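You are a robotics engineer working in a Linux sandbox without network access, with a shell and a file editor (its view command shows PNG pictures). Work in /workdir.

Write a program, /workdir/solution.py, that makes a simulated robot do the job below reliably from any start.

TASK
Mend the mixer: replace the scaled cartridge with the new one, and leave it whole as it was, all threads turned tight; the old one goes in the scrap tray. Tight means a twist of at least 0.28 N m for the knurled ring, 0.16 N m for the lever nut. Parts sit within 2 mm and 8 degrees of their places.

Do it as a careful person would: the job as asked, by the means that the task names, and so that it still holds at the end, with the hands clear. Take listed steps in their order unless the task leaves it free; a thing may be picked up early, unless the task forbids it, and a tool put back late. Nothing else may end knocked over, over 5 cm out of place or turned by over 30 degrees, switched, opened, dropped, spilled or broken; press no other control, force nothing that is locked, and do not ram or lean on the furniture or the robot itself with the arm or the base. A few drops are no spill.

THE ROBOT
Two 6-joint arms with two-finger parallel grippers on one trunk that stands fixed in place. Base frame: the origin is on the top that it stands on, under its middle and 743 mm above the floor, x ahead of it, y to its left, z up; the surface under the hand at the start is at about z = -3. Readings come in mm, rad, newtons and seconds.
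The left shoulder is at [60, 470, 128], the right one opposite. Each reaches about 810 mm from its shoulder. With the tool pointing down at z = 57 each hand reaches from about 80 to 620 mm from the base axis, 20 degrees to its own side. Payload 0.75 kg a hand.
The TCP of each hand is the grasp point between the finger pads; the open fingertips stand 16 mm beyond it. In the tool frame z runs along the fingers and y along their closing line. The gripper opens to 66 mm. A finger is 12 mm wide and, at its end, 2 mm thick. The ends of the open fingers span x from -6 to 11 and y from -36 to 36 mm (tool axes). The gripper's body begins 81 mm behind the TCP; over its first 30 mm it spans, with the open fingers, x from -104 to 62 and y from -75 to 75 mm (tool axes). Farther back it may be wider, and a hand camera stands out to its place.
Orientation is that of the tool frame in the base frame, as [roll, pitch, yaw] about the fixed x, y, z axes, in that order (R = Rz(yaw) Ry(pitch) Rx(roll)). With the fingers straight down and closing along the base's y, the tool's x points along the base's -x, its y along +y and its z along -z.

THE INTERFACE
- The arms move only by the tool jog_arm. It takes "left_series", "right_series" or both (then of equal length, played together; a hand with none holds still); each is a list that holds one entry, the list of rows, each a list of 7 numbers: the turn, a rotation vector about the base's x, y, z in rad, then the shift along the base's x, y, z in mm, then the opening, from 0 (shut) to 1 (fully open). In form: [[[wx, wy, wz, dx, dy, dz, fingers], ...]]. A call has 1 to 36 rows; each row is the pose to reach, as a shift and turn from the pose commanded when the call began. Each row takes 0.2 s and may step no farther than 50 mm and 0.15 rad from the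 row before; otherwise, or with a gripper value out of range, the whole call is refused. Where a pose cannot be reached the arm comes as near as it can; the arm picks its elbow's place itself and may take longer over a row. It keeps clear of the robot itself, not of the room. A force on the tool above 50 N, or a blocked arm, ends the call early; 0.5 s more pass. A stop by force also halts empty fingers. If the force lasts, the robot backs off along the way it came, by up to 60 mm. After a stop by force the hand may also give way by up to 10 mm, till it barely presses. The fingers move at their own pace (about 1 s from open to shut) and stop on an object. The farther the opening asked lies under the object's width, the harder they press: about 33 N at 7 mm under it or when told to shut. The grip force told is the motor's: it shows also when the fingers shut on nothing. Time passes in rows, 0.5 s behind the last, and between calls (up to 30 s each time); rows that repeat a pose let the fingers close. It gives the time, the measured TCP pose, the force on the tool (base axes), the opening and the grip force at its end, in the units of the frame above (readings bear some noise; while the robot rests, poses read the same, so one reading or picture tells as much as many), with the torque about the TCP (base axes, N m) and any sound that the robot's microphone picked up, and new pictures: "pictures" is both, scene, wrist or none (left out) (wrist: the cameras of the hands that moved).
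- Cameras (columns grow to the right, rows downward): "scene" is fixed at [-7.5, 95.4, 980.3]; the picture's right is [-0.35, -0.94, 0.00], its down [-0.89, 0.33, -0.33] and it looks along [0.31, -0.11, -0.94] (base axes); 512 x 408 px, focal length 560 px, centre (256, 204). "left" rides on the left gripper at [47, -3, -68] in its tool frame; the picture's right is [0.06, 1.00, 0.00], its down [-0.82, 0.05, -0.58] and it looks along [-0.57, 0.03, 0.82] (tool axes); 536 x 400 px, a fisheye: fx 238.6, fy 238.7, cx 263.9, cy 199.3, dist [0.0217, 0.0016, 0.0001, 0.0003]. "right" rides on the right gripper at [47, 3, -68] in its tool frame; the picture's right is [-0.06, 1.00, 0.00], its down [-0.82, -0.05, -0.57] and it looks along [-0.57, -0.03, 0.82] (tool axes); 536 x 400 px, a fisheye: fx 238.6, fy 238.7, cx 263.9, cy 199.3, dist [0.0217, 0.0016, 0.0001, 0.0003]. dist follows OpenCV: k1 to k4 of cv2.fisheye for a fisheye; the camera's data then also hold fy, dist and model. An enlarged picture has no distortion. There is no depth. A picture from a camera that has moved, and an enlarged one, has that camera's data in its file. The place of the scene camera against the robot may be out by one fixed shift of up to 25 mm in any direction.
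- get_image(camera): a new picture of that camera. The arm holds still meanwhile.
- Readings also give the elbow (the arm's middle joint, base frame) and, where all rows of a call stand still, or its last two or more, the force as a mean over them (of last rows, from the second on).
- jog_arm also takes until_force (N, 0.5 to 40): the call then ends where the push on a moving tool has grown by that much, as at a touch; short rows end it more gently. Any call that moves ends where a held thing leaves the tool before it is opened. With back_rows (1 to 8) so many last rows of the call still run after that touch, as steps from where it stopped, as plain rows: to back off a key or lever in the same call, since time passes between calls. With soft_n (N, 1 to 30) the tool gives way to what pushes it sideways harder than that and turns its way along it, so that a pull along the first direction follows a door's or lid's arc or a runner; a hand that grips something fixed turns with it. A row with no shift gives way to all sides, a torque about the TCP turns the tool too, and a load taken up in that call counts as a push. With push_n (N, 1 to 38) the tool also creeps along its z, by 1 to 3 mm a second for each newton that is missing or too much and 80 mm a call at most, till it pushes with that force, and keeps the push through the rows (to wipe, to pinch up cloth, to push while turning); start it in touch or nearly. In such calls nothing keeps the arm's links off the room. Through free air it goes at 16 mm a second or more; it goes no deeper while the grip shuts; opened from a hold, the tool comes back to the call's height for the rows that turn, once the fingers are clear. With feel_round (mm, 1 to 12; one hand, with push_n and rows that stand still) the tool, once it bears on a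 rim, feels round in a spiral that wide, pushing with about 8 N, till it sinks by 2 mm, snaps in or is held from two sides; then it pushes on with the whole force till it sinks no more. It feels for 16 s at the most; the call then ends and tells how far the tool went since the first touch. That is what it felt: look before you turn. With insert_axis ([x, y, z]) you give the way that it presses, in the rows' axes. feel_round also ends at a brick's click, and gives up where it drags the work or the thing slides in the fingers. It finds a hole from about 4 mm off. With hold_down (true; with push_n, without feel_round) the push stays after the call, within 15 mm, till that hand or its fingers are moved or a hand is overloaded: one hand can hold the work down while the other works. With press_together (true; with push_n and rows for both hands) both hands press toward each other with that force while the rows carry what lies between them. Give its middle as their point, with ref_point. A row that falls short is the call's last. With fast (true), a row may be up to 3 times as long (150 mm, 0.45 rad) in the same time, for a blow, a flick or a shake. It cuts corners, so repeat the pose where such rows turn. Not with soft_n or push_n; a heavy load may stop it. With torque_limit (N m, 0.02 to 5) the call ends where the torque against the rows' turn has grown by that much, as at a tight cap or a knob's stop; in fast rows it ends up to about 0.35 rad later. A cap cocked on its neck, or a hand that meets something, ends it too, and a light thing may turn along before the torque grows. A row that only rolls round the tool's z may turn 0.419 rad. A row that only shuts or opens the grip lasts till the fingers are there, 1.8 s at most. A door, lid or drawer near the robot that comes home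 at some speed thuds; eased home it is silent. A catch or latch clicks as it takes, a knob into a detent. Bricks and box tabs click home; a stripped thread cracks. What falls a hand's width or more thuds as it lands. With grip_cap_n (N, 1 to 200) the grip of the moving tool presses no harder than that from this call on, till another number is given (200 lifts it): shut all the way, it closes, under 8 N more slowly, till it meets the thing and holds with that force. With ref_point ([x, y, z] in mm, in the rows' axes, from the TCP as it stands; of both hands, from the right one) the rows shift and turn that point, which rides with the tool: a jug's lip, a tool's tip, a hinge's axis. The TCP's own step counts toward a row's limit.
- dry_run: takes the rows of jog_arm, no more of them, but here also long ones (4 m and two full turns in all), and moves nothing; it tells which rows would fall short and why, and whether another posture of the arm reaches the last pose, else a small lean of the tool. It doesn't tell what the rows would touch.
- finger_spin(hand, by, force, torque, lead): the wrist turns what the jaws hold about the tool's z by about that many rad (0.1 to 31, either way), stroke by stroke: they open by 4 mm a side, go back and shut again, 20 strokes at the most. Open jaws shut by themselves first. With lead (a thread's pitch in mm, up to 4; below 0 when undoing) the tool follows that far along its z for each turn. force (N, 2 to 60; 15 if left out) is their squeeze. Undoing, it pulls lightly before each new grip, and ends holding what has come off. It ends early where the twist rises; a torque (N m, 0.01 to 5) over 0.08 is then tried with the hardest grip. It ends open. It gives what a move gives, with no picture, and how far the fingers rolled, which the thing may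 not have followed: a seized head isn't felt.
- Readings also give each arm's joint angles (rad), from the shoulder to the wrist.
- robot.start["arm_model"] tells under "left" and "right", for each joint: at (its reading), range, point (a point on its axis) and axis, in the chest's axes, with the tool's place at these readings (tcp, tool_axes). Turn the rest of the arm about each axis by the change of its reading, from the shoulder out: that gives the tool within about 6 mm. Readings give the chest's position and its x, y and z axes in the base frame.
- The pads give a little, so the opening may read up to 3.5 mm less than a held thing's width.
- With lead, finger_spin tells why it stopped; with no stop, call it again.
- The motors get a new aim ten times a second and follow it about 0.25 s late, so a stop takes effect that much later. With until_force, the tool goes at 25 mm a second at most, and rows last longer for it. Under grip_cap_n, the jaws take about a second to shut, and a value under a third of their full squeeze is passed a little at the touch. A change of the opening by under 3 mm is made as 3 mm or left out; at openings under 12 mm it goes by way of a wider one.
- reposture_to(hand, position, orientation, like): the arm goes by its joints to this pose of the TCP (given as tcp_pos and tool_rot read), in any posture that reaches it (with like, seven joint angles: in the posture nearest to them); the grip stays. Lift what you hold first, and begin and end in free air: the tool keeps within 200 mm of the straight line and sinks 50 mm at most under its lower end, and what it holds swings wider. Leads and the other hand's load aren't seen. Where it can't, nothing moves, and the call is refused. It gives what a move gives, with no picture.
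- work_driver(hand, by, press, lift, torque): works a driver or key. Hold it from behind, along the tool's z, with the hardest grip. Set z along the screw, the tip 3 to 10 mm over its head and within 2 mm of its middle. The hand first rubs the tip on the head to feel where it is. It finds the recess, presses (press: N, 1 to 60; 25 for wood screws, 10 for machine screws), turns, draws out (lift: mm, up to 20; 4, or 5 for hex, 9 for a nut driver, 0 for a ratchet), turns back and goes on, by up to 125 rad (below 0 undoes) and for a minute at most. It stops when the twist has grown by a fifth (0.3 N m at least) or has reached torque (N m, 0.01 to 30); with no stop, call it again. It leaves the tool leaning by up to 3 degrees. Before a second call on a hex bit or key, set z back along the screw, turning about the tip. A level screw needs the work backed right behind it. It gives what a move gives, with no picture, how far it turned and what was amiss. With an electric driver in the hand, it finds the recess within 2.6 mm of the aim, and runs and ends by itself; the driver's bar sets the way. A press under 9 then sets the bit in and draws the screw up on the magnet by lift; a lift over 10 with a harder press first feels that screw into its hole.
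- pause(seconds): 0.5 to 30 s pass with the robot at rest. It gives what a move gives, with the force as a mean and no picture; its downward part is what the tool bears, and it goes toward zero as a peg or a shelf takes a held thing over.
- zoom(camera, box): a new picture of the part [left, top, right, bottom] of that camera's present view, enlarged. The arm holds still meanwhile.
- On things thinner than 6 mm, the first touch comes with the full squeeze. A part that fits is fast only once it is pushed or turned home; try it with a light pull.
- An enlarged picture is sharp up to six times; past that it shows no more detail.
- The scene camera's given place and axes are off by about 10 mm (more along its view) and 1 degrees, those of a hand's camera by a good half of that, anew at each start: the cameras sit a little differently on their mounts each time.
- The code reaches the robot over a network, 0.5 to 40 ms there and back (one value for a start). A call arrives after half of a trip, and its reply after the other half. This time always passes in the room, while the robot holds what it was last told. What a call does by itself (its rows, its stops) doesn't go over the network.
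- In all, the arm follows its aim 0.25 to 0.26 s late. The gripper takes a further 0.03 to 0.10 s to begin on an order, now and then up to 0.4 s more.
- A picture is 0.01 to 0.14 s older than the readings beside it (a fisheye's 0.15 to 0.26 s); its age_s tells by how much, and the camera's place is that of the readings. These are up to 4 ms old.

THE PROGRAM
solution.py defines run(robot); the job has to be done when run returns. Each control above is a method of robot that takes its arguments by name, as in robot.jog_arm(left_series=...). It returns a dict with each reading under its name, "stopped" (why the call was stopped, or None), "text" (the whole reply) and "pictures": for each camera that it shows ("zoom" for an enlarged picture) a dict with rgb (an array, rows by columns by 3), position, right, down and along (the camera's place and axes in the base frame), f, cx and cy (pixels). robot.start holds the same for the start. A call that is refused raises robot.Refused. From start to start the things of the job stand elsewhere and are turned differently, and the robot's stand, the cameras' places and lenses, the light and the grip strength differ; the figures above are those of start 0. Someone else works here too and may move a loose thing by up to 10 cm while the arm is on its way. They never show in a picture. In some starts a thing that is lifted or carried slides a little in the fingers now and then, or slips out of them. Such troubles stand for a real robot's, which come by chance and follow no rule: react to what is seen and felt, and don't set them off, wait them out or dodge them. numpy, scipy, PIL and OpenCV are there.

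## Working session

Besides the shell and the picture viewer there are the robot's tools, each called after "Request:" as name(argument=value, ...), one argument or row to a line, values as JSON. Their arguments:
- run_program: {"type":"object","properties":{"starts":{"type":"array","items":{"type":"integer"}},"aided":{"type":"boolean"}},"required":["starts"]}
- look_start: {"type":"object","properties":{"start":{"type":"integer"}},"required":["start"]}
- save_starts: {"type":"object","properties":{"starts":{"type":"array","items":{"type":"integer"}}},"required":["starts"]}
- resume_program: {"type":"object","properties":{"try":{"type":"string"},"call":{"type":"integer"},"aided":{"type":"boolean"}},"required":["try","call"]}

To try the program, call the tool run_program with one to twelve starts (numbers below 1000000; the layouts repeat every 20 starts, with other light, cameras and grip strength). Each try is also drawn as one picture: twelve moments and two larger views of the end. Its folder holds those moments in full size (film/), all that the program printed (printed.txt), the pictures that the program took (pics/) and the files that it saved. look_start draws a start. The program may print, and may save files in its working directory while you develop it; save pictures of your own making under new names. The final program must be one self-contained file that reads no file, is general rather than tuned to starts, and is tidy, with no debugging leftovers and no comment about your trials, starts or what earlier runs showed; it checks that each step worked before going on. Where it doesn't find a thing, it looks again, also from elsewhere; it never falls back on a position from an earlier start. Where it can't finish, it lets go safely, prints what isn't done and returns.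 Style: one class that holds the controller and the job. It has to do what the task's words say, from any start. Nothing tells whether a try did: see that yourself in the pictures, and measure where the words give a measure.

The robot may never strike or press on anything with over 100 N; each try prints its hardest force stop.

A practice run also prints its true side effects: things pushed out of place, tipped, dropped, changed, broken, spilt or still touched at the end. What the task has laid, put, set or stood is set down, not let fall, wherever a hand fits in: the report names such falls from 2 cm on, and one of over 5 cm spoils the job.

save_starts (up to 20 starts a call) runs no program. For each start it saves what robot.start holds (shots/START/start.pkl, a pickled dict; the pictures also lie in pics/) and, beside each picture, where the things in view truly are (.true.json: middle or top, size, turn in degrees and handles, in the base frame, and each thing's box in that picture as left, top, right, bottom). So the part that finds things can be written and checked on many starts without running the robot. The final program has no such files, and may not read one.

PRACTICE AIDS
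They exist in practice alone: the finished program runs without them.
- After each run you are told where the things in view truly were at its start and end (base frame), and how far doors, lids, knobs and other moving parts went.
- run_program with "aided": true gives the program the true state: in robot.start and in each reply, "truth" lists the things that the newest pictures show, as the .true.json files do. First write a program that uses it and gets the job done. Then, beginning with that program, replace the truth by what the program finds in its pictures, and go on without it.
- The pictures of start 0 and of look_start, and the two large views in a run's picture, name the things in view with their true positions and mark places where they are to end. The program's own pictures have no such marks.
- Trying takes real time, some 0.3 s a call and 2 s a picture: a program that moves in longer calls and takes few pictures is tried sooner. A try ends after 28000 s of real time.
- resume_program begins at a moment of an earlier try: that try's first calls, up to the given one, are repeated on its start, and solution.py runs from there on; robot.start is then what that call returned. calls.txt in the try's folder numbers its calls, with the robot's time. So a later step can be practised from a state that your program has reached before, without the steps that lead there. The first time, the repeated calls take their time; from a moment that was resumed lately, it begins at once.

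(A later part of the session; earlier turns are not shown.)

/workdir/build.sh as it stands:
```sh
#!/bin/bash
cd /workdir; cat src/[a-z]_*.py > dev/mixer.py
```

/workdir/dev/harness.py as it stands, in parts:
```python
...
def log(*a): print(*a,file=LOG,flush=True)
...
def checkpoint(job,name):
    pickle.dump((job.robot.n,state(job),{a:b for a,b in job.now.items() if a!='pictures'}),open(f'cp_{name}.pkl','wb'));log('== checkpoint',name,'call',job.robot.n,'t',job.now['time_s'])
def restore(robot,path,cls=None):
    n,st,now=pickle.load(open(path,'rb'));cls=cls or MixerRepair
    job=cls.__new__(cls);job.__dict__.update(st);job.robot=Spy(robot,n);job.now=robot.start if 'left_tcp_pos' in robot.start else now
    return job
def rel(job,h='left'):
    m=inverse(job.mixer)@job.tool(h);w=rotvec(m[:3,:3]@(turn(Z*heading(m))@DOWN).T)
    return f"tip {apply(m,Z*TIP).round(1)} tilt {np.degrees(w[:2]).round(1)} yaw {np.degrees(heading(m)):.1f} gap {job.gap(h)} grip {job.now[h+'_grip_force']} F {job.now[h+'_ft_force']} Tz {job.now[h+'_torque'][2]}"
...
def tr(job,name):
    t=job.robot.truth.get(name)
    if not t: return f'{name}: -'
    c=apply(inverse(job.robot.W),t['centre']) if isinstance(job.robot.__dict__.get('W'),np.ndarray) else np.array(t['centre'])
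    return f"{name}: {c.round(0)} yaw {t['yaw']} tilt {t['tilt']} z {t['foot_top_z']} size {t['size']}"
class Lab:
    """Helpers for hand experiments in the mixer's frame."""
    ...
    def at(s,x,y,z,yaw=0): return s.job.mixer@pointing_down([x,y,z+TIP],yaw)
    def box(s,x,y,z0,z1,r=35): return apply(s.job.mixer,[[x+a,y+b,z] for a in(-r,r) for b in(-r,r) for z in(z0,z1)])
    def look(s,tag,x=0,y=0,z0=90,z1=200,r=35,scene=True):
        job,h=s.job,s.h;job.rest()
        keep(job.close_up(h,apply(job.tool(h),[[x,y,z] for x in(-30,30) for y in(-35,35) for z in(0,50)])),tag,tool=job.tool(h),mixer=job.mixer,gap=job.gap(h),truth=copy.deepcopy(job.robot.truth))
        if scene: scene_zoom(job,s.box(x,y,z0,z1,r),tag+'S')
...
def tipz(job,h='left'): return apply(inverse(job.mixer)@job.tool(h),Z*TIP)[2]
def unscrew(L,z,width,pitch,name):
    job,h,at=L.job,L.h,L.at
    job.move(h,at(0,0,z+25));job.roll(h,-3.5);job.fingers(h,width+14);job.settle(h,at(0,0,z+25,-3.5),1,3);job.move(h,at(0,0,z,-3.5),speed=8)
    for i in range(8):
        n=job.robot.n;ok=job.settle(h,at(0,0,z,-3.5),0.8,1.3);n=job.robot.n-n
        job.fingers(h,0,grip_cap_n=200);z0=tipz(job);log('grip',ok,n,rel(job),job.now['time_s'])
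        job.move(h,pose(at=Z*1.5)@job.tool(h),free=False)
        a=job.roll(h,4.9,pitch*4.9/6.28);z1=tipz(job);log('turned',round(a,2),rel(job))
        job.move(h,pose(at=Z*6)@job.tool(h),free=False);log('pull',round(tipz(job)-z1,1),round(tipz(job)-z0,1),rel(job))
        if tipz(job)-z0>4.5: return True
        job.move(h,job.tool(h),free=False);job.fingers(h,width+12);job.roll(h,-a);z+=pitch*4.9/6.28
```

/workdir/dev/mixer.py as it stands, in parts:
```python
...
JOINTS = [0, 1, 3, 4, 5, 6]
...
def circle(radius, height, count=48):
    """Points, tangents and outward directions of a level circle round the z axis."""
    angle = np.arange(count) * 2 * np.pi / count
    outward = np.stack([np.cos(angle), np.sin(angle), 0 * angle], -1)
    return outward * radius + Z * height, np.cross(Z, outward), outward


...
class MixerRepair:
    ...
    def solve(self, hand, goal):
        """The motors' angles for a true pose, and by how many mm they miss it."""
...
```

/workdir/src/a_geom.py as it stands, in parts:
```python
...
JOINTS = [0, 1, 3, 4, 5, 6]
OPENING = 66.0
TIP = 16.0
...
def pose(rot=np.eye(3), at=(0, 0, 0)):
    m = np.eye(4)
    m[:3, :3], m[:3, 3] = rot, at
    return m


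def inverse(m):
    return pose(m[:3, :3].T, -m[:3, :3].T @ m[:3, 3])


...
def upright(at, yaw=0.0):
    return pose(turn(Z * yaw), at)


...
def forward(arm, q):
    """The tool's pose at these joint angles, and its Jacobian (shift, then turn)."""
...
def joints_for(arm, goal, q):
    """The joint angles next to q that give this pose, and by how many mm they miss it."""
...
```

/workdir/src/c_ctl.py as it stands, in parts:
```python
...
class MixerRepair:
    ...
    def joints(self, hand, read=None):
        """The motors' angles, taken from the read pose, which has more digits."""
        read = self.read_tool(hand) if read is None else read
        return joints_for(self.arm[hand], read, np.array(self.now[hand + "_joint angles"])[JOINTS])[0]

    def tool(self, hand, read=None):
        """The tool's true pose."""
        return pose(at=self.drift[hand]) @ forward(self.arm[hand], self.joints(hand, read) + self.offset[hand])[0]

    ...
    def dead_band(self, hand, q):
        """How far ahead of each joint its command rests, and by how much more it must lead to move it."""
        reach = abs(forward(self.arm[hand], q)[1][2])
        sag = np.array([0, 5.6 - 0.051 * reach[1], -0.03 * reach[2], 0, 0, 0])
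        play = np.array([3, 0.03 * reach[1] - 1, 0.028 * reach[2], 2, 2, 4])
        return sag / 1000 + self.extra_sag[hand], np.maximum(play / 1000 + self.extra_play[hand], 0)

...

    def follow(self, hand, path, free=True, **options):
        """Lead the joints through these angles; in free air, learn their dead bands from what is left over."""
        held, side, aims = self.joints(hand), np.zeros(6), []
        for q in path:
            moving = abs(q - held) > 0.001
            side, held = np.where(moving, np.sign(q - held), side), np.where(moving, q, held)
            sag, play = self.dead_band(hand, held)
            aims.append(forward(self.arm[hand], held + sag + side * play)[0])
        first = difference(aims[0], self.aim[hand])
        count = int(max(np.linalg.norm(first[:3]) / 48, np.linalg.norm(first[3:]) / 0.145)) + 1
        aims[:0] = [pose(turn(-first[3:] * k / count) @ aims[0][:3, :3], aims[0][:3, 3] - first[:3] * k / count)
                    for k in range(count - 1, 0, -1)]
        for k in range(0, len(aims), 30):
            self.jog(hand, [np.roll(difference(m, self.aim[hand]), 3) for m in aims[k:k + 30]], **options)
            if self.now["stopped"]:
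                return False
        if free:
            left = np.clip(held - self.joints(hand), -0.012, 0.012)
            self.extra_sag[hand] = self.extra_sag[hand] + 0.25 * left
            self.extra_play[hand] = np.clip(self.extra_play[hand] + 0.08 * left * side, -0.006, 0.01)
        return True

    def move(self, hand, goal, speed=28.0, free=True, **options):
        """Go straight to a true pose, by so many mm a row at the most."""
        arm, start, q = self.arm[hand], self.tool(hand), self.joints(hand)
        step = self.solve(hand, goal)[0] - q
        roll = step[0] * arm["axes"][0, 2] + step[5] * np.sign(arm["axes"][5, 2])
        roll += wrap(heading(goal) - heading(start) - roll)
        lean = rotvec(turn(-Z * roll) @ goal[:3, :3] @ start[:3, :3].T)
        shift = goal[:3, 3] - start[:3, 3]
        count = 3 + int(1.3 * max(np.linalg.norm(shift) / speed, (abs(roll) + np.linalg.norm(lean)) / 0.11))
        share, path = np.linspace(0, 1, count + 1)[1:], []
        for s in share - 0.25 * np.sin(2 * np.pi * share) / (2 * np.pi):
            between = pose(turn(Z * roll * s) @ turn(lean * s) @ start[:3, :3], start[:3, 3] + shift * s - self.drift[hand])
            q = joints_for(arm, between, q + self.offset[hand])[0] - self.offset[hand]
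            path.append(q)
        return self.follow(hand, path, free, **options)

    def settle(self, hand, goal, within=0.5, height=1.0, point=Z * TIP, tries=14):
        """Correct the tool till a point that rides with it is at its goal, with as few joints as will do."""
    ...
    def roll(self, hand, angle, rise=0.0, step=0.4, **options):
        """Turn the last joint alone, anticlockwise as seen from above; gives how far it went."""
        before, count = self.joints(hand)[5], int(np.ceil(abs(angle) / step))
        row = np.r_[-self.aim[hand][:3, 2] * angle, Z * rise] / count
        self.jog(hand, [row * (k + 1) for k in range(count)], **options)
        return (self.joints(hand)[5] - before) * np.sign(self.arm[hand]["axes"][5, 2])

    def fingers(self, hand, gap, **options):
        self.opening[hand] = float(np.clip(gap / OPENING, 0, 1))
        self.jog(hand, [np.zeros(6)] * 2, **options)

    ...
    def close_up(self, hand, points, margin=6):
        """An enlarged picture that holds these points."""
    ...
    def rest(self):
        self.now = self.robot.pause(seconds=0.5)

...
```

```bash
cd /workdir && python3 - <<'EOF'
s=open('src/c_ctl.py').read()
s=s.replace('''    def follow(self, hand, path, free=True, **options):
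        """Lead the joints through these angles; in free air, learn their dead bands from what is left over."""
''','''    def follow(self, hand, path, load=None, **options):
        """Lead the joints through these angles, bearing down with so many newtons.

        With no load given the tool is in free air, and what is left over corrects the dead bands.
        """
''')
s=s.replace('''            aims.append(forward(self.arm[hand], held + sag + side * play)[0])
''','''            strain = -forward(self.arm[hand], held)[1][2] * (load or 0) * COMPLIANCE
            aims.append(forward(self.arm[hand], held + sag + side * play + strain)[0])
''')
s=s.replace("        if free:\n","        if load is None:\n")
s=s.replace("speed=28.0, free=True, **options","speed=28.0, load=None, **options").replace("path, free, **options","path, load, **options")
open('src/c_ctl.py','w').write(s)
s=open('src/a_geom.py').read()
s=s.replace("OPENING = 66.0","COMPLIANCE = np.array([0, 1.45, 1.45, 0, 0, 0]) * 1e-6\nOPENING = 66.0")
open('src/a_geom.py','w').write(s)
s=open('dev/harness.py').read().replace('free=False','load=0')
open('dev/harness.py','w').write(s)
EOF
./build.sh; cat > solution.py <<'EOF'
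import sys; sys.path.insert(0,'/workdir/dev')
from harness import *
def run(robot):
    job=restore(robot,'/workdir/runs/019_start5/cp_old.pkl');h='left';R=job.robot
    L=Lab(job,5);at,look,down=L.at,L.look,L.down
    job.fingers(h,40);job.move(h,at(0,0,111),speed=8);job.settle(h,at(0,0,111),.4,1.3);job.fingers(h,0);log('grip',rel(job));G=job.tool(h)
    def strain():
        q=job.joints(h);sag,play=job.dead_band(h,q);return (joints_for(job.arm[h],job.aim[h],q)[0]-q-sag)*1e3
    log(job.dead_band(h,job.joints(h))[1]*1e3,forward(job.arm[h],job.joints(h))[1][2])
    for F in (0,10,20,30,0,10,20,30,0,30,0):
        job.move(h,pose(at=-Z)@G,load=F);job.rest();log(F,rel(job),job.now['left_mean force'],strain())
    load=0
    for i in range(30):
        z=tipz(job);job.move(h,pose(at=Z*(z-111+3))@G,load=-load);p=tipz(job)-z;log('up',round(load),rel(job));load=np.clip(load+1.6*(3-p),0,30)
        if z>150: break
    def ins(x,y,zend,yaw=0):
        g=job.mixer@upright([x,y,0],yaw)@inverse(job.mixer)@G;load=0;stuck=0
        for i in range(30):
            z=tipz(job);job.move(h,pose(at=Z*(z-111-3))@g,load=load);p=z-tipz(job);log('   dn',round(load),rel(job))
            stuck+=load>=(8 if z>140 else 24);load=np.clip(load+1.6*(3-p),0,8 if z>140 else 24)
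            if tipz(job)<zend or stuck>1: break
    for x,y in((0,0),(1,0),(-1,0),(0,1),(0,-1)):
        g=job.mixer@upright([x,y,40])@inverse(job.mixer)@G
        job.move(h,g);job.settle(h,g,.3,1.5);log('off',x,y);ins(x,y,141)
        job.move(h,pose(at=Z*(153-tipz(job)))@job.tool(h),speed=4,load=0)
    job.settle(h,pose(at=Z*40)@G,.3,1.5);ins(0,0,105)
    job.move(h,job.tool(h),load=0);job.fingers(h,50);job.move(h,at(0,0,180));look('in');log(tr(job,'scaled cartridge'))
    checkpoint(job,'in')
EOF
```

```text
(no output)
```

Request:
resume_program(
  try="019_start5",
  call=214,
  aided=true,
)

```text
start 5: the program ran to its end; ended at 481 s after 165 calls; force stops 0; side effects: none; picture: runs/022_start5/film.png
truly, at the start (base frame, mm): new cartridge middle [273.0, -53.0, 42.0], turned -56.0 degrees; mixer lever middle [288.0, 76.0, 139.0], turned -85.0 degrees; dome cover middle [321.0, 79.0, 117.0], turned -85.0 degrees; lever nut middle [321.0, 79.0, 153.0], turned 29.0 degrees; scrap tray top [459.0, -159.0, 3.0], turned -158.0 degrees; leaflet middle [547.0, 210.0, 131.0], turned -84.0 degrees; scrap tray middle [459.0, -159.0, 14.0], turned -158.0 degrees
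truly, at the end (base frame, mm): new cartridge middle [273.0, -53.0, 42.0], turned -56.0 degrees; mixer lever middle [230.0, 274.0, 9.0], turned -85.0 degrees; knurled ring middle [361.0, 275.0, 8.0], turned -8.0 degrees; dome cover middle [228.0, 204.0, 9.0], turned -85.0 degrees; lever nut middle [327.0, 212.0, 6.0], turned -92.0 degrees; scaled cartridge middle [320.0, 79.0, 143.0], turned -85.0 degrees; scrap tray top [459.0, -159.0, 3.0], turned -158.0 degrees; leaflet middle [547.0, 210.0, 131.0], turned -84.0 degrees; scrap tray middle [459.0, -159.0, 14.0], turned -158.0 degrees
```

```bash
cd /workdir && cat $(ls -d runs/* | tail -1)/log.txt | sed 's/gap [0-9.]* grip [0-9.]* //' | cut -c1-200
```

```text
grip tip [ -0.4  -0.1 111.6] tilt [ 0.1 -0.1] yaw 0.0 F [-2.2, 3.6, 1.0] Tz 0.03
[ 1.8  14.05  6.18  1.78  1.36  2.42] [  -0.   -469.72 -289.13  -11.85    7.15    0.  ]
0 tip [ -0.4   0.  111.6] tilt [ 0.1 -0.1] yaw 0.0 F [3.3, -5.0, 5.8] Tz -0.03 [3.26, -4.55, 5.49] [ 0.11  0.3   7.43  0.01 -3.29  0.1 ]
10 tip [ -0.5  -0.1 111.6] tilt [-0.2 -0.2] yaw 0.0 F [3.3, -5.4, 8.2] Tz 0.02 [3.38, -5.45, 9.15] [ 0.24  9.91  6.92 -0.94  2.44  0.2 ]
20 tip [ -0.5  -0.  111.7] tilt [-0.1 -0.2] yaw 0.0 F [-3.1, 4.3, 10.4] Tz 0.03 [-2.5, 4.39, 10.53] [-0.39 30.41  2.44  0.91  0.61 -0.45]
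30 tip [ -0.5  -0.  111.7] tilt [-0.1 -0.2] yaw 0.0 F [1.7, -1.5, 17.1] Tz 0.02 [1.25, -1.31, 17.25] [ 0.   36.4  12.59 -0.   -0.    0.  ]
0 tip [ -0.4  -0.  111.6] tilt [-0.1 -0.2] yaw 0.0 F [-1.5, 4.1, 3.8] Tz -0.01 [-2.08, 3.36, 3.94] [ 0.18 15.72  0.09  0.01  0.19  0.16]
10 tip [ -0.4  -0.  111.7] tilt [-0.1 -0.2] yaw 0.0 F [-4.8, 6.1, 6.7] Tz -0.02 [-3.66, 6.69, 7.6] [-0.   22.66  4.45 -0.   -0.3   0.02]
20 tip [ -0.4  -0.  111.7] tilt [-0.1 -0.2] yaw 0.0 F [-2.0, 4.2, 11.5] Tz -0.01 [-2.64, 4.03, 11.91] [-0.   29.45  8.4   0.   -0.    0.  ]
30 tip [ -0.4  -0.  111.7] tilt [-0.1 -0.2] yaw 0.0 F [-1.8, 2.4, 13.7] Tz -0.01 [-1.32, 2.41, 14.51] [ 0.   36.26 12.59 -0.    0.   -0.  ]
0 tip [ -0.4  -0.1 111.6] tilt [-0.1 -0.2] yaw 0.0 F [-1.8, 4.5, 3.3] Tz 0.01 [-1.88, 3.37, 3.23] [-0.11 15.48  0.26 -0.    0.11 -0.12]
30 tip [ -0.4  -0.1 111.7] tilt [-0.1 -0.2] yaw 0.0 F [-3.2, 4.3, 15.6] Tz 0.03 [-2.67, 3.77, 15.29] [ 0.   36.08 12.83 -0.   -0.3   0.02]
0 tip [ -0.4  -0.1 111.6] tilt [-0.1 -0.2] yaw 0.0 F [0.1, -0.8, 7.7] Tz 0.02 [0.94, -1.06, 7.82] [-0.   15.57 -0.23  0.    0.3  -0.02]
up 0 tip [ -0.3  -0.2 111.6] tilt [0.3 0. ] yaw -0.0 F [-3.9, 6.1, -13.6] Tz 0.01
up 5 tip [ -0.3  -0.2 111.5] tilt [0.3 0. ] yaw -0.0 F [1.0, 0.6, -13.0] Tz -0.02
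up 10 tip [ -0.3  -0.2 111.5] tilt [0.3 0.1] yaw 0.0 F [3.5, -5.5, -11.0] Tz -0.02
up 14 tip [ -0.3  -0.2 111.5] tilt [0.3 0.1] yaw 0.0 F [2.4, -7.1, -11.4] Tz 0.03
up 19 tip [ -0.3  -0.2 111.4] tilt [0.3 0.1] yaw 0.0 F [3.6, -4.9, -12.3] Tz -0.01
up 24 tip [ -0.3  -0.2 111.4] tilt [0.3 0.1] yaw 0.0 F [5.5, -8.2, -9.6] Tz 0.01
up 29 tip [ -0.4  -0.3 111.5] tilt [0.2 0. ] yaw -0.0 F [5.0, -7.7, -11.5] Tz -0.01
up 30 tip [ -0.3  -0.3 111.6] tilt [0.2 0. ] yaw 0.0 F [-1.0, 0.9, -21.9] Tz -0.05
up 30 tip [ -0.4  -0.  112.5] tilt [0.3 0.1] yaw 0.0 F [-1.3, 2.9, -21.4] Tz -0.01
up 30 tip [ -0.4  -0.  112.7] tilt [0.3 0.1] yaw 0.0 F [-0.7, 1.1, -21.7] Tz -0.04
up 30 tip [ -0.4  -0.  113. ] tilt [0.3 0.1] yaw 0.0 F [-1.5, 2.6, -21.9] Tz 0.0
up 30 tip [ -0.3   0.2 113.7] tilt [0.4 0.1] yaw 0.0 F [-1.5, 2.1, -21.2] Tz -0.02
up 30 tip [ -0.4   0.2 113.8] tilt [0.3 0.1] yaw 0.0 F [4.8, -8.2, -12.0] Tz -0.01
up 30 tip [ -0.3   0.2 113.8] tilt [0.3 0.1] yaw 0.0 F [4.3, -4.8, -14.8] Tz -0.03
up 30 tip [ -0.2   0.1 114.2] tilt [0.4 0.1] yaw 0.0 F [-1.1, 1.9, -22.4] Tz -0.02
up 30 tip [ -0.3   0.1 114.2] tilt [0.4 0.1] yaw 0.0 F [0.5, -2.4, -16.0] Tz 0.0
up 30 tip [ -0.3   0.2 114.2] tilt [0.4 0.1] yaw 0.0 F [2.5, -3.5, -15.2] Tz -0.02
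up 30 tip [ -0.3   0.1 114.2] tilt [0.4 0.1] yaw 0.0 F [2.0, -1.3, -14.2] Tz 0.01
up 30 tip [ -0.3   0.2 114.2] tilt [0.4 0.1] yaw 0.0 F [6.1, -7.8, -9.7] Tz 0.03
up 30 tip [ -0.3   0.2 114.2] tilt [0.3 0.1] yaw 0.0 F [1.8, -3.5, -12.3] Tz -0.01
up 30 tip [ -0.3   0.2 114.3] tilt [0.3 0.1] yaw 0.0 F [0.4, 2.0, -19.8] Tz -0.02
up 30 tip [ -0.3   0.2 114.3] tilt [0.3 0.1] yaw 0.0 F [0.1, 1.2, -19.4] Tz -0.02
up 30 tip [ -0.5   0.1 114.9] tilt [0.3 0.1] yaw 0.0 F [-0.1, 1.7, -22.4] Tz -0.02
up 30 tip [ -0.5   0.1 115.1] tilt [0.3 0.1] yaw 0.0 F [0.0, -1.6, -18.9] Tz 0.0
up 30 tip [ -0.5   0.1 115.2] tilt [0.4 0.1] yaw -0.0 F [-1.1, 2.0, -21.4] Tz -0.02
up 30 tip [ -0.5   0.2 115.2] tilt [0.3 0.1] yaw 0.0 F [2.9, -3.4, -12.8] Tz -0.01
up 30 tip [ -0.5   0.1 115.2] tilt [0.3 0.1] yaw -0.0 F [-0.6, -0.4, -17.5] Tz 0.03
up 30 tip [ -0.5   0.1 115.2] tilt [0.3 0.1] yaw -0.0 F [1.3, -0.2, -16.8] Tz -0.01
up 30 tip [ -0.5   0.1 115.2] tilt [0.3 0.1] yaw -0.0 F [1.5, -1.3, -16.4] Tz 0.02
up 30 tip [ -0.5   0.1 115.2] tilt [0.3 0.1] yaw -0.0 F [0.9, -1.9, -19.1] Tz 0.0
off 0 0
   dn 0 tip [ -0.9   1.1 144. ] tilt [ 0.1 -0.1] yaw 0.1 F [12.8, -17.7, -7.0] Tz 0.03
   dn 5 tip [ -1.    1.  144.3] tilt [-0.2 -0.1] yaw 0.1 F [1.1, -0.8, -4.1] Tz 0.06
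   dn 8 tip [ -0.9   0.9 144.4] tilt [-0.2 -0.2] yaw 0.1 F [-5.4, 8.8, -16.5] Tz 0.02
   dn 8 tip [ -0.9   1.  144.4] tilt [-0.2 -0.2] yaw 0.1 F [-1.8, 3.8, -13.9] Tz 0.0
off 1 0
   dn 0 tip [  0.5  -0.1 152.5] tilt [-0.2 -0.2] yaw 0.0 F [-0.2, 0.1, 1.4] Tz -0.01
   dn 5 tip [ -0.1   1.1 149. ] tilt [ 0.3 -0.1] yaw 0.1 F [1.5, -1.7, 1.4] Tz 0.02
   dn 4 tip [  0.2   0.7 145.8] tilt [ 0.1 -0.1] yaw 0.0 F [1.3, -1.7, 2.3] Tz -0.04
   dn 4 tip [  0.6  -0.5 145. ] tilt [-0.1 -0.2] yaw 0.0 F [-2.9, 5.4, 3.1] Tz -0.04
   dn 7 tip [  0.5  -0.2 144.9] tilt [-0.3 -0.4] yaw 0.0 F [1.7, -1.6, 8.9] Tz 0.0
   dn 8 tip [  0.5  -0.4 145. ] tilt [-0.2 -0.2] yaw 0.1 F [-3.2, 5.1, 0.3] Tz 0.11
   dn 8 tip [  0.5  -0.3 144.9] tilt [-0.2 -0.2] yaw 0.1 F [3.4, -3.6, 10.7] Tz -0.02
off -1 0
   dn 0 tip [ -1.8  -0.5 149.6] tilt [0.  0.1] yaw -0.0 F [-4.4, 7.3, -2.6] Tz 0.02
   dn 0 tip [ -1.6  -0.1 156.1] tilt [-0.9 -0.4] yaw 0.0 F [5.5, -8.8, 1.2] Tz -0.01
   dn 8 tip [ -1.3   0.1 149.9] tilt [0.2 0.1] yaw -0.0 F [-3.0, 4.9, -2.9] Tz 0.04
   dn 3 tip [ -1.7   1.  154.4] tilt [-0.6 -0.5] yaw -0.0 F [5.0, -8.4, 1.0] Tz -0.04
   dn 8 tip [ -0.9  -0.6 148.7] tilt [0.4 0.1] yaw -0.1 F [-5.0, 8.1, -3.5] Tz -0.04
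off 0 1
   dn 0 tip [  0.1   0.2 151. ] tilt [-0.2 -0.1] yaw -0.2 F [0.9, -0.8, -1.5] Tz 0.03
   dn 3 tip [ -0.1   0.4 147.9] tilt [-0.2 -0.1] yaw -0.2 F [4.4, -5.0, 0.4] Tz 0.0
   dn 3 tip [ -0.7   0.5 144.8] tilt [ 0.  -0.1] yaw -0.2 F [0.9, -0.5, 1.4] Tz 0.0
   dn 3 tip [ -0.9   0.6 144.5] tilt [-0.1 -0.1] yaw -0.2 F [3.7, -7.0, 6.3] Tz -0.01
   dn 7 tip [ -1.    0.6 144.5] tilt [-0.2 -0.1] yaw -0.2 F [1.2, -1.4, 14.3] Tz 0.03
   dn 8 tip [ -1.    0.5 144.5] tilt [-0.2 -0.1] yaw -0.2 F [2.2, -2.0, 14.0] Tz 0.03
   dn 8 tip [ -1.    0.5 144.5] tilt [-0.2 -0.1] yaw -0.2 F [1.3, -1.2, 11.0] Tz 0.04
off 0 -1
   dn 0 tip [ -0.8  -0.4 157.2] tilt [-0.7 -0.5] yaw -0.0 F [6.2, -9.4, 0.3] Tz -0.01
   dn 8 tip [ -0.6  -0.8 152.2] tilt [0.3 0. ] yaw 0.0 F [-4.7, 8.0, -3.6] Tz -0.01
   dn 5 tip [ -1.   -0.1 154.4] tilt [-0.4 -0.5] yaw 0.2 F [6.6, -10.0, 1.6] Tz 0.04
   dn 8 tip [ -0.4  -0.8 150.8] tilt [ 0.2 -0.1] yaw -0.0 F [-4.4, 7.8, -3.8] Tz -0.01
   dn 0 tip [ -0.3  -1.2 158.1] tilt [-1.  -0.5] yaw 0.1 F [4.6, -8.7, 1.2] Tz 0.01
   dn 8 tip [  0.   -0.9 156. ] tilt [-0.3 -0.2] yaw -0.0 F [-2.3, 4.8, -3.3] Tz 0.0
   dn 8 tip [ -0.6  -0.  151.5] tilt [0.3 0.2] yaw 0.0 F [-1.3, 2.0, -0.6] Tz -0.01
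scaled cartridge: [320.  79. 143.] yaw -85.0 tilt 0 z [99.0, 186.0] size [35.0, 35.0, 87.0]
== checkpoint in call 379 t 481.0
```

```bash
cd /workdir && cat > /tmp/p.py <<'EOF'
import sys,pickle;sys.path.insert(0,'/workdir/dev')
from mixer import *
np.set_printoptions(precision=2,suppress=True,linewidth=200)
arms,D=pickle.load(open('runs/014_start5/data.pkl','rb'));arm=arms['left']
E=[];T=[];Q=[];W=[]
for C,n in D[:288]:
    read=pose(Rotation.from_euler("xyz",n["left_tool_rot"]).as_matrix(),n["left_tcp_pos"])
    q=joints_for(arm,read,np.array(n['left_joint angles'])[JOINTS])[0];qc=joints_for(arm,C,q)[0]
    J=forward(arm,q)[1][:3]/1000
    T.append(np.linalg.solve(J[:,:3],J@J.T@np.array(n['left_ft_force'])));E.append((qc-q)*1e3);Q.append(q)
E,T,Q=map(np.array,(E,T,Q));dq=np.vstack([np.zeros(6),np.diff(Q,axis=0)])*1e3
img=np.full((900,1600,3),255,np.uint8)
for b in range(4):
    for j in range(3):
        cx,cy=200+400*b,150+300*j
        cv2.line(img,(cx-190,cy),(cx+190,cy),(200,200,200));cv2.line(img,(cx,cy-140),(cx,cy+140),(200,200,200))
        for i in range(b*72+1,b*72+72):
            c=(0,0,255) if dq[i,j]>2 else (255,0,0) if dq[i,j]<-2 else (0,150,0)
            cv2.circle(img,(int(cx+E[i,j]*5),int(cy-T[i,j]*30)),3,c,-1)
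cv2.imwrite('m.png',img)
EOF
python3 /tmp/p.py
```

```text
(no output)
```

View /workdir/m.png

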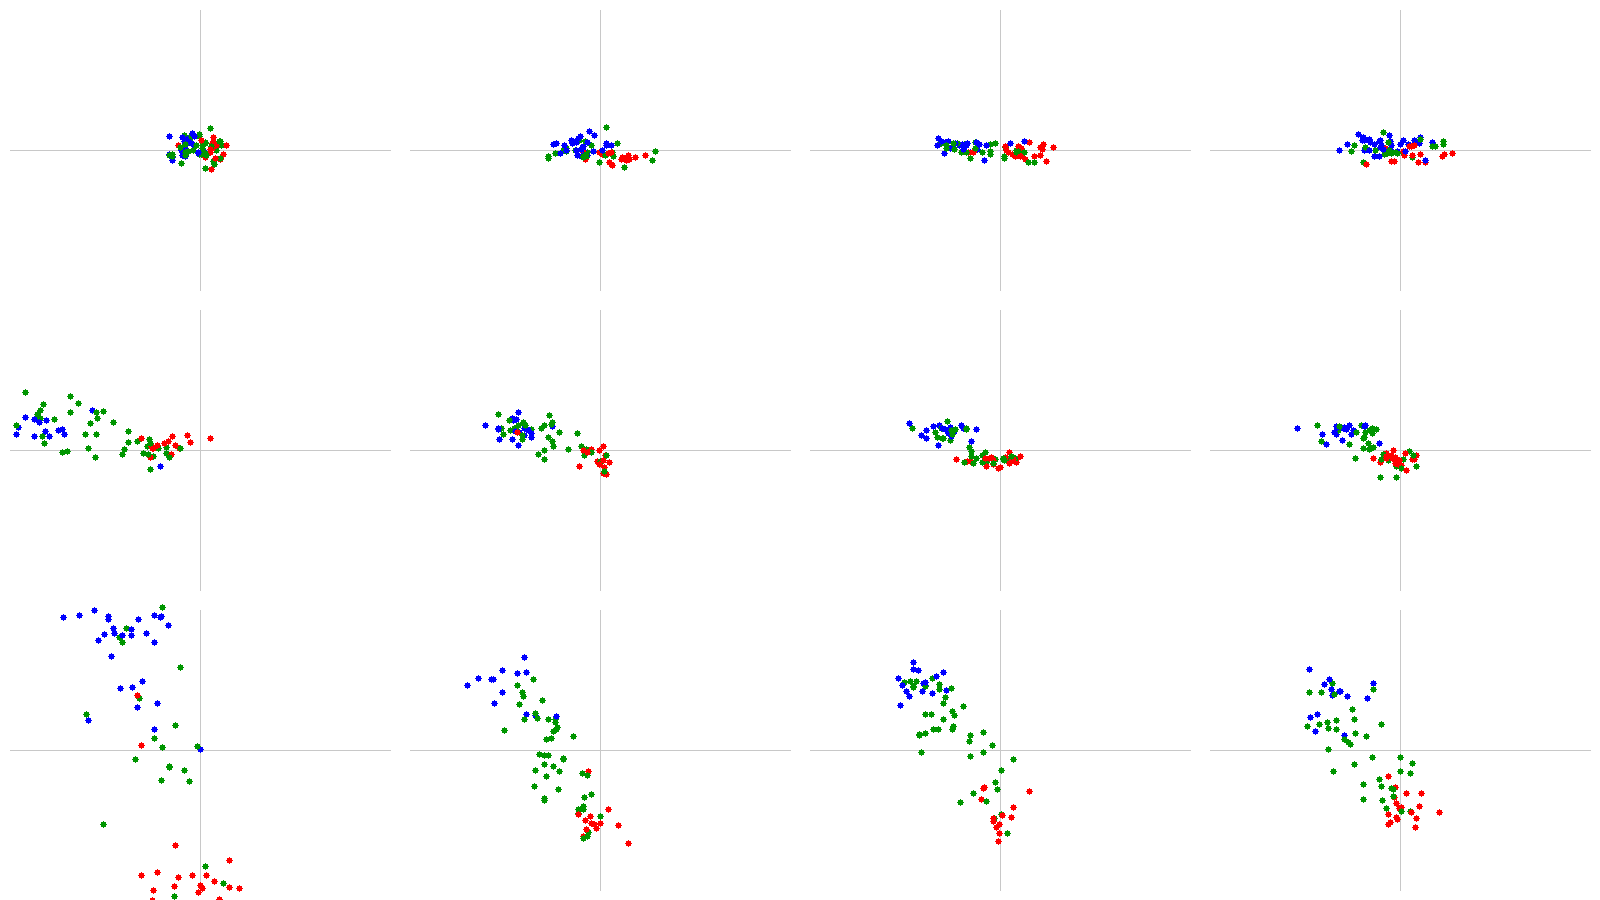

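```bash
cd /workdir && sed -i 's/\[0, 1.45, 1.45, 0, 0, 0\]/[0, 3.85, 3.85, 0, 0, 0]/' src/a_geom.py && python3 - <<'EOF'
s=open('src/c_ctl.py').read()
s=s.replace("self.extra_sag[hand] = self.extra_sag[hand] + 0.25 * left","self.extra_sag[hand] = np.clip(self.extra_sag[hand] + 0.25 * left, -0.015, 0.015)")
s=s.replace("0.08 * left * side, -0.006, 0.01)","0.08 * left * side, -0.005, 0.004)")
open('src/c_ctl.py','w').write(s)
EOF
./build.sh; cat > solution.py <<'EOF'
import sys; sys.path.insert(0,'/workdir/dev')
from harness import *
def run(robot):
    job=restore(robot,'/workdir/runs/019_start5/cp_old.pkl');h='left';R=job.robot
    L=Lab(job,5);at,look,down=L.at,L.look,L.down
    job.fingers(h,40);job.move(h,at(0,0,111),speed=8);job.settle(h,at(0,0,111),.4,1.3);job.fingers(h,0);log('grip',rel(job));G=job.tool(h);z0=tipz(job)
    for F in (0,10,20,30,0):
        job.move(h,pose(at=-Z)@G,load=F);job.rest();log(F,rel(job),job.now['left_mean force'])
    load=0
    for i in range(30):
        z=tipz(job);job.move(h,pose(at=Z*(z-z0+4))@G,load=-load);p=tipz(job)-z;log('up',round(load),rel(job));load=np.clip(load+1.0*(4-p),0,36)
        if tipz(job)>150: break
    def ins(x,y,zend,yaw=0):
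        g=job.mixer@upright([x,y,0],yaw)@inverse(job.mixer)@G;load=0;stuck=0
        for i in range(30):
            z=tipz(job);job.move(h,pose(at=Z*(z-z0-4))@g,load=load);p=z-tipz(job);log('   dn',round(load),rel(job))
            top=8 if tipz(job)>147 else 32
            stuck+=load>=top and p<.5;load=np.clip(load+1.0*(4-p),0,top)
            if tipz(job)<zend or stuck>1: break
    job.move(h,pose(at=Z*41)@G);job.settle(h,pose(at=Z*41)@G,.3,1.5);ins(0,0,105,0.3)
    look('rib');log(tr(job,'scaled cartridge'))
    for yaw in(.2,.15,.1,.05,0,-.05,-.1):
        job.move(h,pose(at=Z*(tipz(job)-z0-2))@job.mixer@upright([0,0,0],yaw)@inverse(job.mixer)@G,load=28);log(yaw,rel(job))
    job.move(h,G,load=0);job.fingers(h,50);job.move(h,at(0,0,180));look('in');log(tr(job,'scaled cartridge'))
    checkpoint(job,'in')
EOF
```

```text
(no output)
```

Request:
resume_program(
  try="019_start5",
  call=214,
  aided=true,
)

```text
start 5: the program ran to its end; ended at 415 s after 106 calls; force stops 0; side effects: none; picture: runs/023_start5/film.png
truly, at the start (base frame, mm): new cartridge middle [273.0, -53.0, 42.0], turned -56.0 degrees; mixer lever middle [288.0, 76.0, 139.0], turned -85.0 degrees; dome cover middle [321.0, 79.0, 117.0], turned -85.0 degrees; lever nut middle [321.0, 79.0, 153.0], turned 29.0 degrees; scrap tray top [459.0, -159.0, 3.0], turned -158.0 degrees; leaflet middle [547.0, 210.0, 131.0], turned -84.0 degrees; scrap tray middle [459.0, -159.0, 14.0], turned -158.0 degrees
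truly, at the end (base frame, mm): new cartridge middle [273.0, -53.0, 42.0], turned -56.0 degrees; mixer lever middle [230.0, 274.0, 9.0], turned -85.0 degrees; knurled ring middle [361.0, 275.0, 8.0], turned -8.0 degrees; dome cover middle [228.0, 204.0, 9.0], turned -85.0 degrees; lever nut middle [327.0, 212.0, 6.0], turned -92.0 degrees; scaled cartridge middle [320.0, 79.0, 112.0], turned -86.0 degrees; scrap tray top [459.0, -159.0, 3.0], turned -158.0 degrees; leaflet middle [547.0, 210.0, 131.0], turned -84.0 degrees; scrap tray middle [459.0, -159.0, 14.0], turned -158.0 degrees
```

```bash
cd /workdir && cat $(ls -d runs/* | tail -1)/log.txt | sed 's/gap [0-9.]* grip [0-9.]* //' | cut -c1-200
```

```text
grip tip [ -0.5   0.1 111. ] tilt [-0.  -0.2] yaw -0.1 F [4.4, -7.2, 4.8] Tz 0.01
0 tip [ -0.5   0.3 111. ] tilt [-0.2 -0.3] yaw -0.1 F [5.2, -7.2, 5.9] Tz 0.01 [5.0, -7.88, 5.8]
10 tip [ -0.5   0.1 111.1] tilt [ 0.1 -0.2] yaw -0.1 F [-3.1, 3.9, 13.3] Tz 0.01 [-2.55, 4.1, 12.16]
20 tip [ -0.5   0.2 111.1] tilt [-0.2 -0.3] yaw -0.1 F [4.0, -6.9, 22.0] Tz 0.02 [4.3, -7.38, 23.26]
30 tip [ -0.5   0.2 111.2] tilt [-0.2 -0.4] yaw -0.1 F [-2.3, 3.3, 29.9] Tz 0.01 [-2.97, 3.4, 30.4]
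0 tip [ -0.4   0.1 111. ] tilt [-0.2 -0.4] yaw -0.1 F [-3.0, 4.5, 2.6] Tz -0.07 [-2.29, 4.49, 2.8]
up 0 tip [ -0.4   0.  111. ] tilt [ 0.1 -0.2] yaw -0.1 F [-2.2, 3.9, -0.7] Tz -0.05
up 4 tip [ -0.4   0.1 111. ] tilt [ 0.2 -0.1] yaw -0.1 F [-0.7, -0.2, -12.6] Tz -0.02
up 8 tip [ -0.5   0.5 113.1] tilt [ 0.3 -0.1] yaw -0.0 F [-0.2, 1.5, -19.7] Tz 0.02
up 10 tip [ -0.5   0.5 113.1] tilt [ 0.3 -0.1] yaw -0.0 F [0.2, -0.4, -23.6] Tz -0.01
up 14 tip [ -0.5   0.5 116.1] tilt [0.5 0. ] yaw -0.0 F [2.0, -3.4, -18.2] Tz -0.03
up 15 tip [ -0.6   0.4 117.5] tilt [0.6 0. ] yaw 0.0 F [0.0, -0.4, -21.8] Tz 0.0
up 17 tip [ -0.6   0.5 117.5] tilt [0.6 0. ] yaw 0.0 F [4.2, -4.9, -19.6] Tz -0.03
up 21 tip [ -0.5   0.5 117.5] tilt [0.6 0. ] yaw 0.0 F [5.4, -7.8, -21.6] Tz -0.03
up 25 tip [ -0.5   0.2 119.1] tilt [0.5 0. ] yaw 0.1 F [2.6, -4.9, -23.4] Tz -0.03
up 28 tip [ -0.4   0.2 121. ] tilt [0.5 0.2] yaw 0.0 F [5.1, -7.7, -20.3] Tz -0.02
up 30 tip [ -0.3  -0.2 121.8] tilt [0.4 0.2] yaw 0.0 F [4.9, -6.6, -22.7] Tz -0.04
up 33 tip [ -0.1  -0.6 124.3] tilt [0.4 0. ] yaw 0.0 F [6.6, -10.8, -20.6] Tz -0.01
up 35 tip [ -0.   -0.6 124.4] tilt [0.4 0. ] yaw 0.0 F [7.5, -10.5, -23.8] Tz -0.01
up 36 tip [  0.4  -0.9 127.4] tilt [0.4 0.1] yaw 0.1 F [8.8, -13.2, -19.5] Tz 0.03
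up 36 tip [  0.3  -0.9 129.2] tilt [ 0.5 -0.1] yaw 0.1 F [9.8, -14.6, -19.0] Tz 0.04
up 36 tip [  0.2  -1.  129.7] tilt [ 0.5 -0.1] yaw 0.1 F [7.6, -10.9, -23.2] Tz -0.04
up 36 tip [  0.4  -1.  130.8] tilt [0.5 0. ] yaw 0.1 F [9.1, -14.6, -22.2] Tz -0.05
up 36 tip [  0.4  -1.  130.8] tilt [0.5 0. ] yaw 0.1 F [9.3, -14.1, -20.4] Tz 0.0
up 36 tip [  0.4  -1.1 130.8] tilt [0.5 0. ] yaw 0.1 F [7.3, -9.7, -23.3] Tz -0.01
up 36 tip [  0.4  -1.  130.8] tilt [0.5 0. ] yaw 0.1 F [10.4, -15.6, -19.0] Tz 0.02
up 36 tip [  0.4  -1.1 130.8] tilt [0.5 0. ] yaw 0.1 F [9.1, -13.4, -19.3] Tz -0.03
up 36 tip [  0.4  -1.1 130.8] tilt [0.5 0. ] yaw 0.1 F [8.4, -13.9, -20.4] Tz -0.01
up 36 tip [  0.4  -1.1 130.8] tilt [0.5 0. ] yaw 0.1 F [9.6, -14.5, -19.5] Tz -0.01
up 36 tip [  0.4  -1.2 130.8] tilt [0.4 0.1] yaw 0.1 F [9.8, -16.3, -20.4] Tz 0.0
up 36 tip [  0.4  -1.2 131. ] tilt [0.4 0.1] yaw 0.1 F [6.8, -10.5, -25.0] Tz -0.04
up 36 tip [  0.4  -1.2 131. ] tilt [0.4 0.1] yaw 0.1 F [7.5, -11.2, -22.7] Tz -0.01
up 36 tip [  0.4  -1.1 131. ] tilt [0.4 0.1] yaw 0.1 F [10.1, -13.7, -21.0] Tz -0.03
up 36 tip [  0.4  -1.2 131. ] tilt [0.4 0.1] yaw 0.1 F [8.9, -13.3, -21.4] Tz -0.04
up 36 tip [  0.5  -1.1 131. ] tilt [0.4 0.1] yaw 0.1 F [7.5, -11.8, -22.8] Tz -0.02
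up 36 tip [  0.5  -1.2 133.1] tilt [ 0.6 -0.1] yaw 0.0 F [6.7, -10.7, -21.5] Tz -0.04
   dn 0 tip [ -0.8  -0.  144.5] tilt [-0.3 -0.3] yaw 15.7 F [6.5, -9.3, -3.2] Tz -0.26
   dn 5 tip [ -0.8  -0.  144.7] tilt [-0.4 -0.5] yaw 15.9 F [1.7, -3.8, 10.0] Tz -0.19
   dn 9 tip [ -0.8  -0.  144.7] tilt [-0.4 -0.6] yaw 16.0 F [-2.6, 4.8, 5.9] Tz -0.23
   dn 13 tip [ -0.8  -0.3 144.7] tilt [-0.2 -0.4] yaw 16.2 F [-3.5, 5.3, 9.0] Tz -0.2
   dn 17 tip [ -0.7  -0.1 143.8] tilt [-0.2 -0.5] yaw 16.9 F [-1.3, 1.8, 17.5] Tz -0.08
   dn 20 tip [ -0.6  -0.  140.1] tilt [ 0.1 -0.2] yaw 17.2 F [-1.6, 1.8, 17.5] Tz 0.0
   dn 21 tip [ -0.6   0.2 138.6] tilt [-0.3 -0.4] yaw 17.2 F [1.2, -1.6, 19.2] Tz 0.01
   dn 23 tip [ -0.7  -0.  135.4] tilt [-0.1 -0.2] yaw 17.1 F [-0.1, 0.2, 19.6] Tz 0.0
   dn 24 tip [ -0.9   0.2 131. ] tilt [-0.  -0.3] yaw 17.2 F [1.7, -4.1, 19.8] Tz 0.02
   dn 24 tip [ -0.6   0.1 125.5] tilt [-0.1 -0.2] yaw 17.1 F [3.0, -4.1, 18.9] Tz 0.01
   dn 22 tip [ -0.4  -0.2 120.6] tilt [ 0.  -0.2] yaw 17.1 F [2.1, -4.4, 19.9] Tz 0.02
   dn 21 tip [ -0.5   0.1 116.8] tilt [-0.  -0.3] yaw 17.0 F [-0.4, -0.3, 16.8] Tz 0.03
   dn 21 tip [ -0.4  -0.1 113.4] tilt [-0.1 -0.4] yaw 17.0 F [2.9, -4.5, 22.4] Tz 0.02
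   dn 22 tip [ -0.3  -0.2 113.4] tilt [-0.3 -0.5] yaw 17.0 F [2.5, -3.8, 26.8] Tz 0.02
   dn 26 tip [ -0.3  -0.1 113.4] tilt [-0.4 -0.5] yaw 17.0 F [2.4, -2.2, 29.0] Tz -0.02
   dn 30 tip [ -0.3  -0.2 113.4] tilt [-0.4 -0.5] yaw 17.0 F [-2.6, 5.9, 22.1] Tz -0.06
   dn 32 tip [ -0.2  -0.1 113.3] tilt [-0.4 -0.3] yaw 17.1 F [-0.3, 2.2, 27.8] Tz -0.08
   dn 32 tip [ -0.1  -0.  113.3] tilt [-0.4 -0.3] yaw 17.1 F [-0.3, 1.1, 27.4] Tz 0.03
scaled cartridge: [321.  79. 115.] yaw -68.0 tilt 1 z [71.0, 158.0] size [35.0, 35.0, 87.0]
0.2 tip [ -0.3  -0.  113.2] tilt [-0.1 -0.2] yaw 14.0 F [-2.1, 0.1, 21.9] Tz 0.42
0.15 tip [ -0.3  -0.1 113.3] tilt [-0.5 -0.3] yaw 11.4 F [0.3, -2.8, 28.3] Tz 0.43
0.1 tip [ -0.2  -0.1 113.2] tilt [-0.4 -0.3] yaw 8.1 F [-1.3, 0.2, 23.3] Tz 0.41
0.05 tip [ -0.2  -0.2 113.2] tilt [-0.2 -0.2] yaw 5.4 F [-3.5, 2.8, 22.8] Tz 0.39
0 tip [ -0.1   0.  113.1] tilt [-0.5 -0.5] yaw 2.3 F [2.0, -4.1, 25.4] Tz 0.38
-0.05 tip [ -0.6  -0.  110.9] tilt [-0.1 -0.2] yaw -0.8 F [-1.1, 0.8, 17.6] Tz 0.35
-0.1 tip [ -0.7  -0.3 110.8] tilt [-0.5 -0.3] yaw -3.1 F [3.5, -6.7, 31.4] Tz 0.46
scaled cartridge: [320.  79. 112.] yaw -86.0 tilt 0 z [69.0, 156.0] size [35.0, 35.0, 87.0]
== checkpoint in call 320 t 415.0
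```

```bash
cd /workdir && cat >> dev/harness.py <<'EOF'
def fetch(L,x,y,z,g=66):
    job,h,at=L.job,L.h,L.at
    job.move(h,at(0,0,200));job.move(h,at(x,y,200));job.fingers(h,g);job.move(h,at(x,y,z+25));job.settle(h,at(x,y,z+25),1,3);job.move(h,at(x,y,z),speed=8);job.settle(h,at(x,y,z));job.fingers(h,0,grip_cap_n=200);log('grip',rel(job))
    job.move(h,at(x,y,200));job.move(h,at(0,0,200))
def lower(L,x,y,zend,yaw=0,top=6,step=3):
    job,h,at=L.job,L.h,L.at;load=0;stuck=0
    for i in range(30):
        z=tipz(job);job.move(h,at(x,y,z-step,yaw),load=load);p=z-tipz(job);log('   dn',round(load),rel(job))
        stuck=stuck+1 if load>=top and p<.4 else 0;load=np.clip(load+1.0*(step-p),0,top)
        if tipz(job)<zend or stuck>1: break
EOF
cat > solution.py <<'EOF'
import sys; sys.path.insert(0,'/workdir/dev')
from harness import *
def run(robot):
    job=restore(robot,'/workdir/runs/023_start5/cp_in.pkl');h='left';R=job.robot
    L=Lab(job,5);at,look,down=L.at,L.look,L.down
    fetch(L,58.6,190.8,10);job.move(h,at(0,0,175));look('ring');job.roll(h,1.4);job.settle(h,at(0,0,175,1.4),1,3);job.move(h,at(0,0,138,1.4),speed=6);job.settle(h,at(0,0,138,1.4),.5,2);look('ring')
    checkpoint(job,'ringabove')
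    lower(L,0,0,105,1.4);look('ringon');log(tr(job,'knurled ring'))
    done=False
    for i in range(6):
        job.move(h,at(0,0,tipz(job)-1.5,1.4),load=3);tot=0
        while tot>-4.8:
            a=-1.2 if i<2 else -.15
            t=job.roll(h,a,a*1.5/6.28);tot+=a;log(i,round(tot,2),round(t,3),rel(job))
            if job.now['left_torque'][2]>.15: done=True;break
        if done: break
        z=tipz(job);job.move(h,job.tool(h),load=0);job.fingers(h,53);job.close_up(h,L.box(0,0,100,120));log(tr(job,'knurled ring'));job.roll(h,-tot);job.settle(h,at(0,0,max(z,112),1.4),.7,1);job.fingers(h,0)
    checkpoint(job,'ringsnug')
    for i in range(14):
        t=job.roll(h,-.03);job.rest();log(round(t,3),rel(job),[l for l in job.now['text'].split('\n') if 'sound' in l or 'torque' in l][:1])
    job.close_up(h,L.box(0,0,100,120));log(tr(job,'knurled ring'))
    for i in range(4):
        t=job.roll(h,-.15);log(round(t,3),rel(job),[l for l in job.now['text'].split('\n') if 'sound' in l]);job.close_up(h,L.box(0,0,100,120));log(tr(job,'knurled ring'))
EOF
```

```text
(no output)
```

Request:
resume_program(
  try="023_start5",
  call=320,
  aided=true,
)

```text
start 5: the program ran to its end; ended at 578 s after 176 calls; force stops 0; side effects: mixer ring is still touched; picture: runs/024_start5/film.png
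truly, at the start (base frame, mm): new cartridge middle [273.0, -53.0, 42.0], turned -56.0 degrees; mixer lever middle [288.0, 76.0, 139.0], turned -85.0 degrees; dome cover middle [321.0, 79.0, 117.0], turned -85.0 degrees; lever nut middle [321.0, 79.0, 153.0], turned 29.0 degrees; scrap tray top [459.0, -159.0, 3.0], turned -158.0 degrees; leaflet middle [547.0, 210.0, 131.0], turned -84.0 degrees; scrap tray middle [459.0, -159.0, 14.0], turned -158.0 degrees
truly, at the end (base frame, mm): new cartridge middle [273.0, -53.0, 42.0], turned -56.0 degrees; mixer lever middle [230.0, 274.0, 9.0], turned -85.0 degrees; knurled ring middle [321.0, 79.0, 108.0], turned 69.0 degrees; dome cover middle [228.0, 204.0, 9.0], turned -85.0 degrees; lever nut middle [327.0, 212.0, 6.0], turned -92.0 degrees; scaled cartridge middle [320.0, 79.0, 112.0], turned -86.0 degrees; scrap tray top [459.0, -159.0, 3.0], turned -158.0 degrees; leaflet middle [547.0, 210.0, 131.0], turned -84.0 degrees; scrap tray middle [459.0, -159.0, 14.0], turned -158.0 degrees
```

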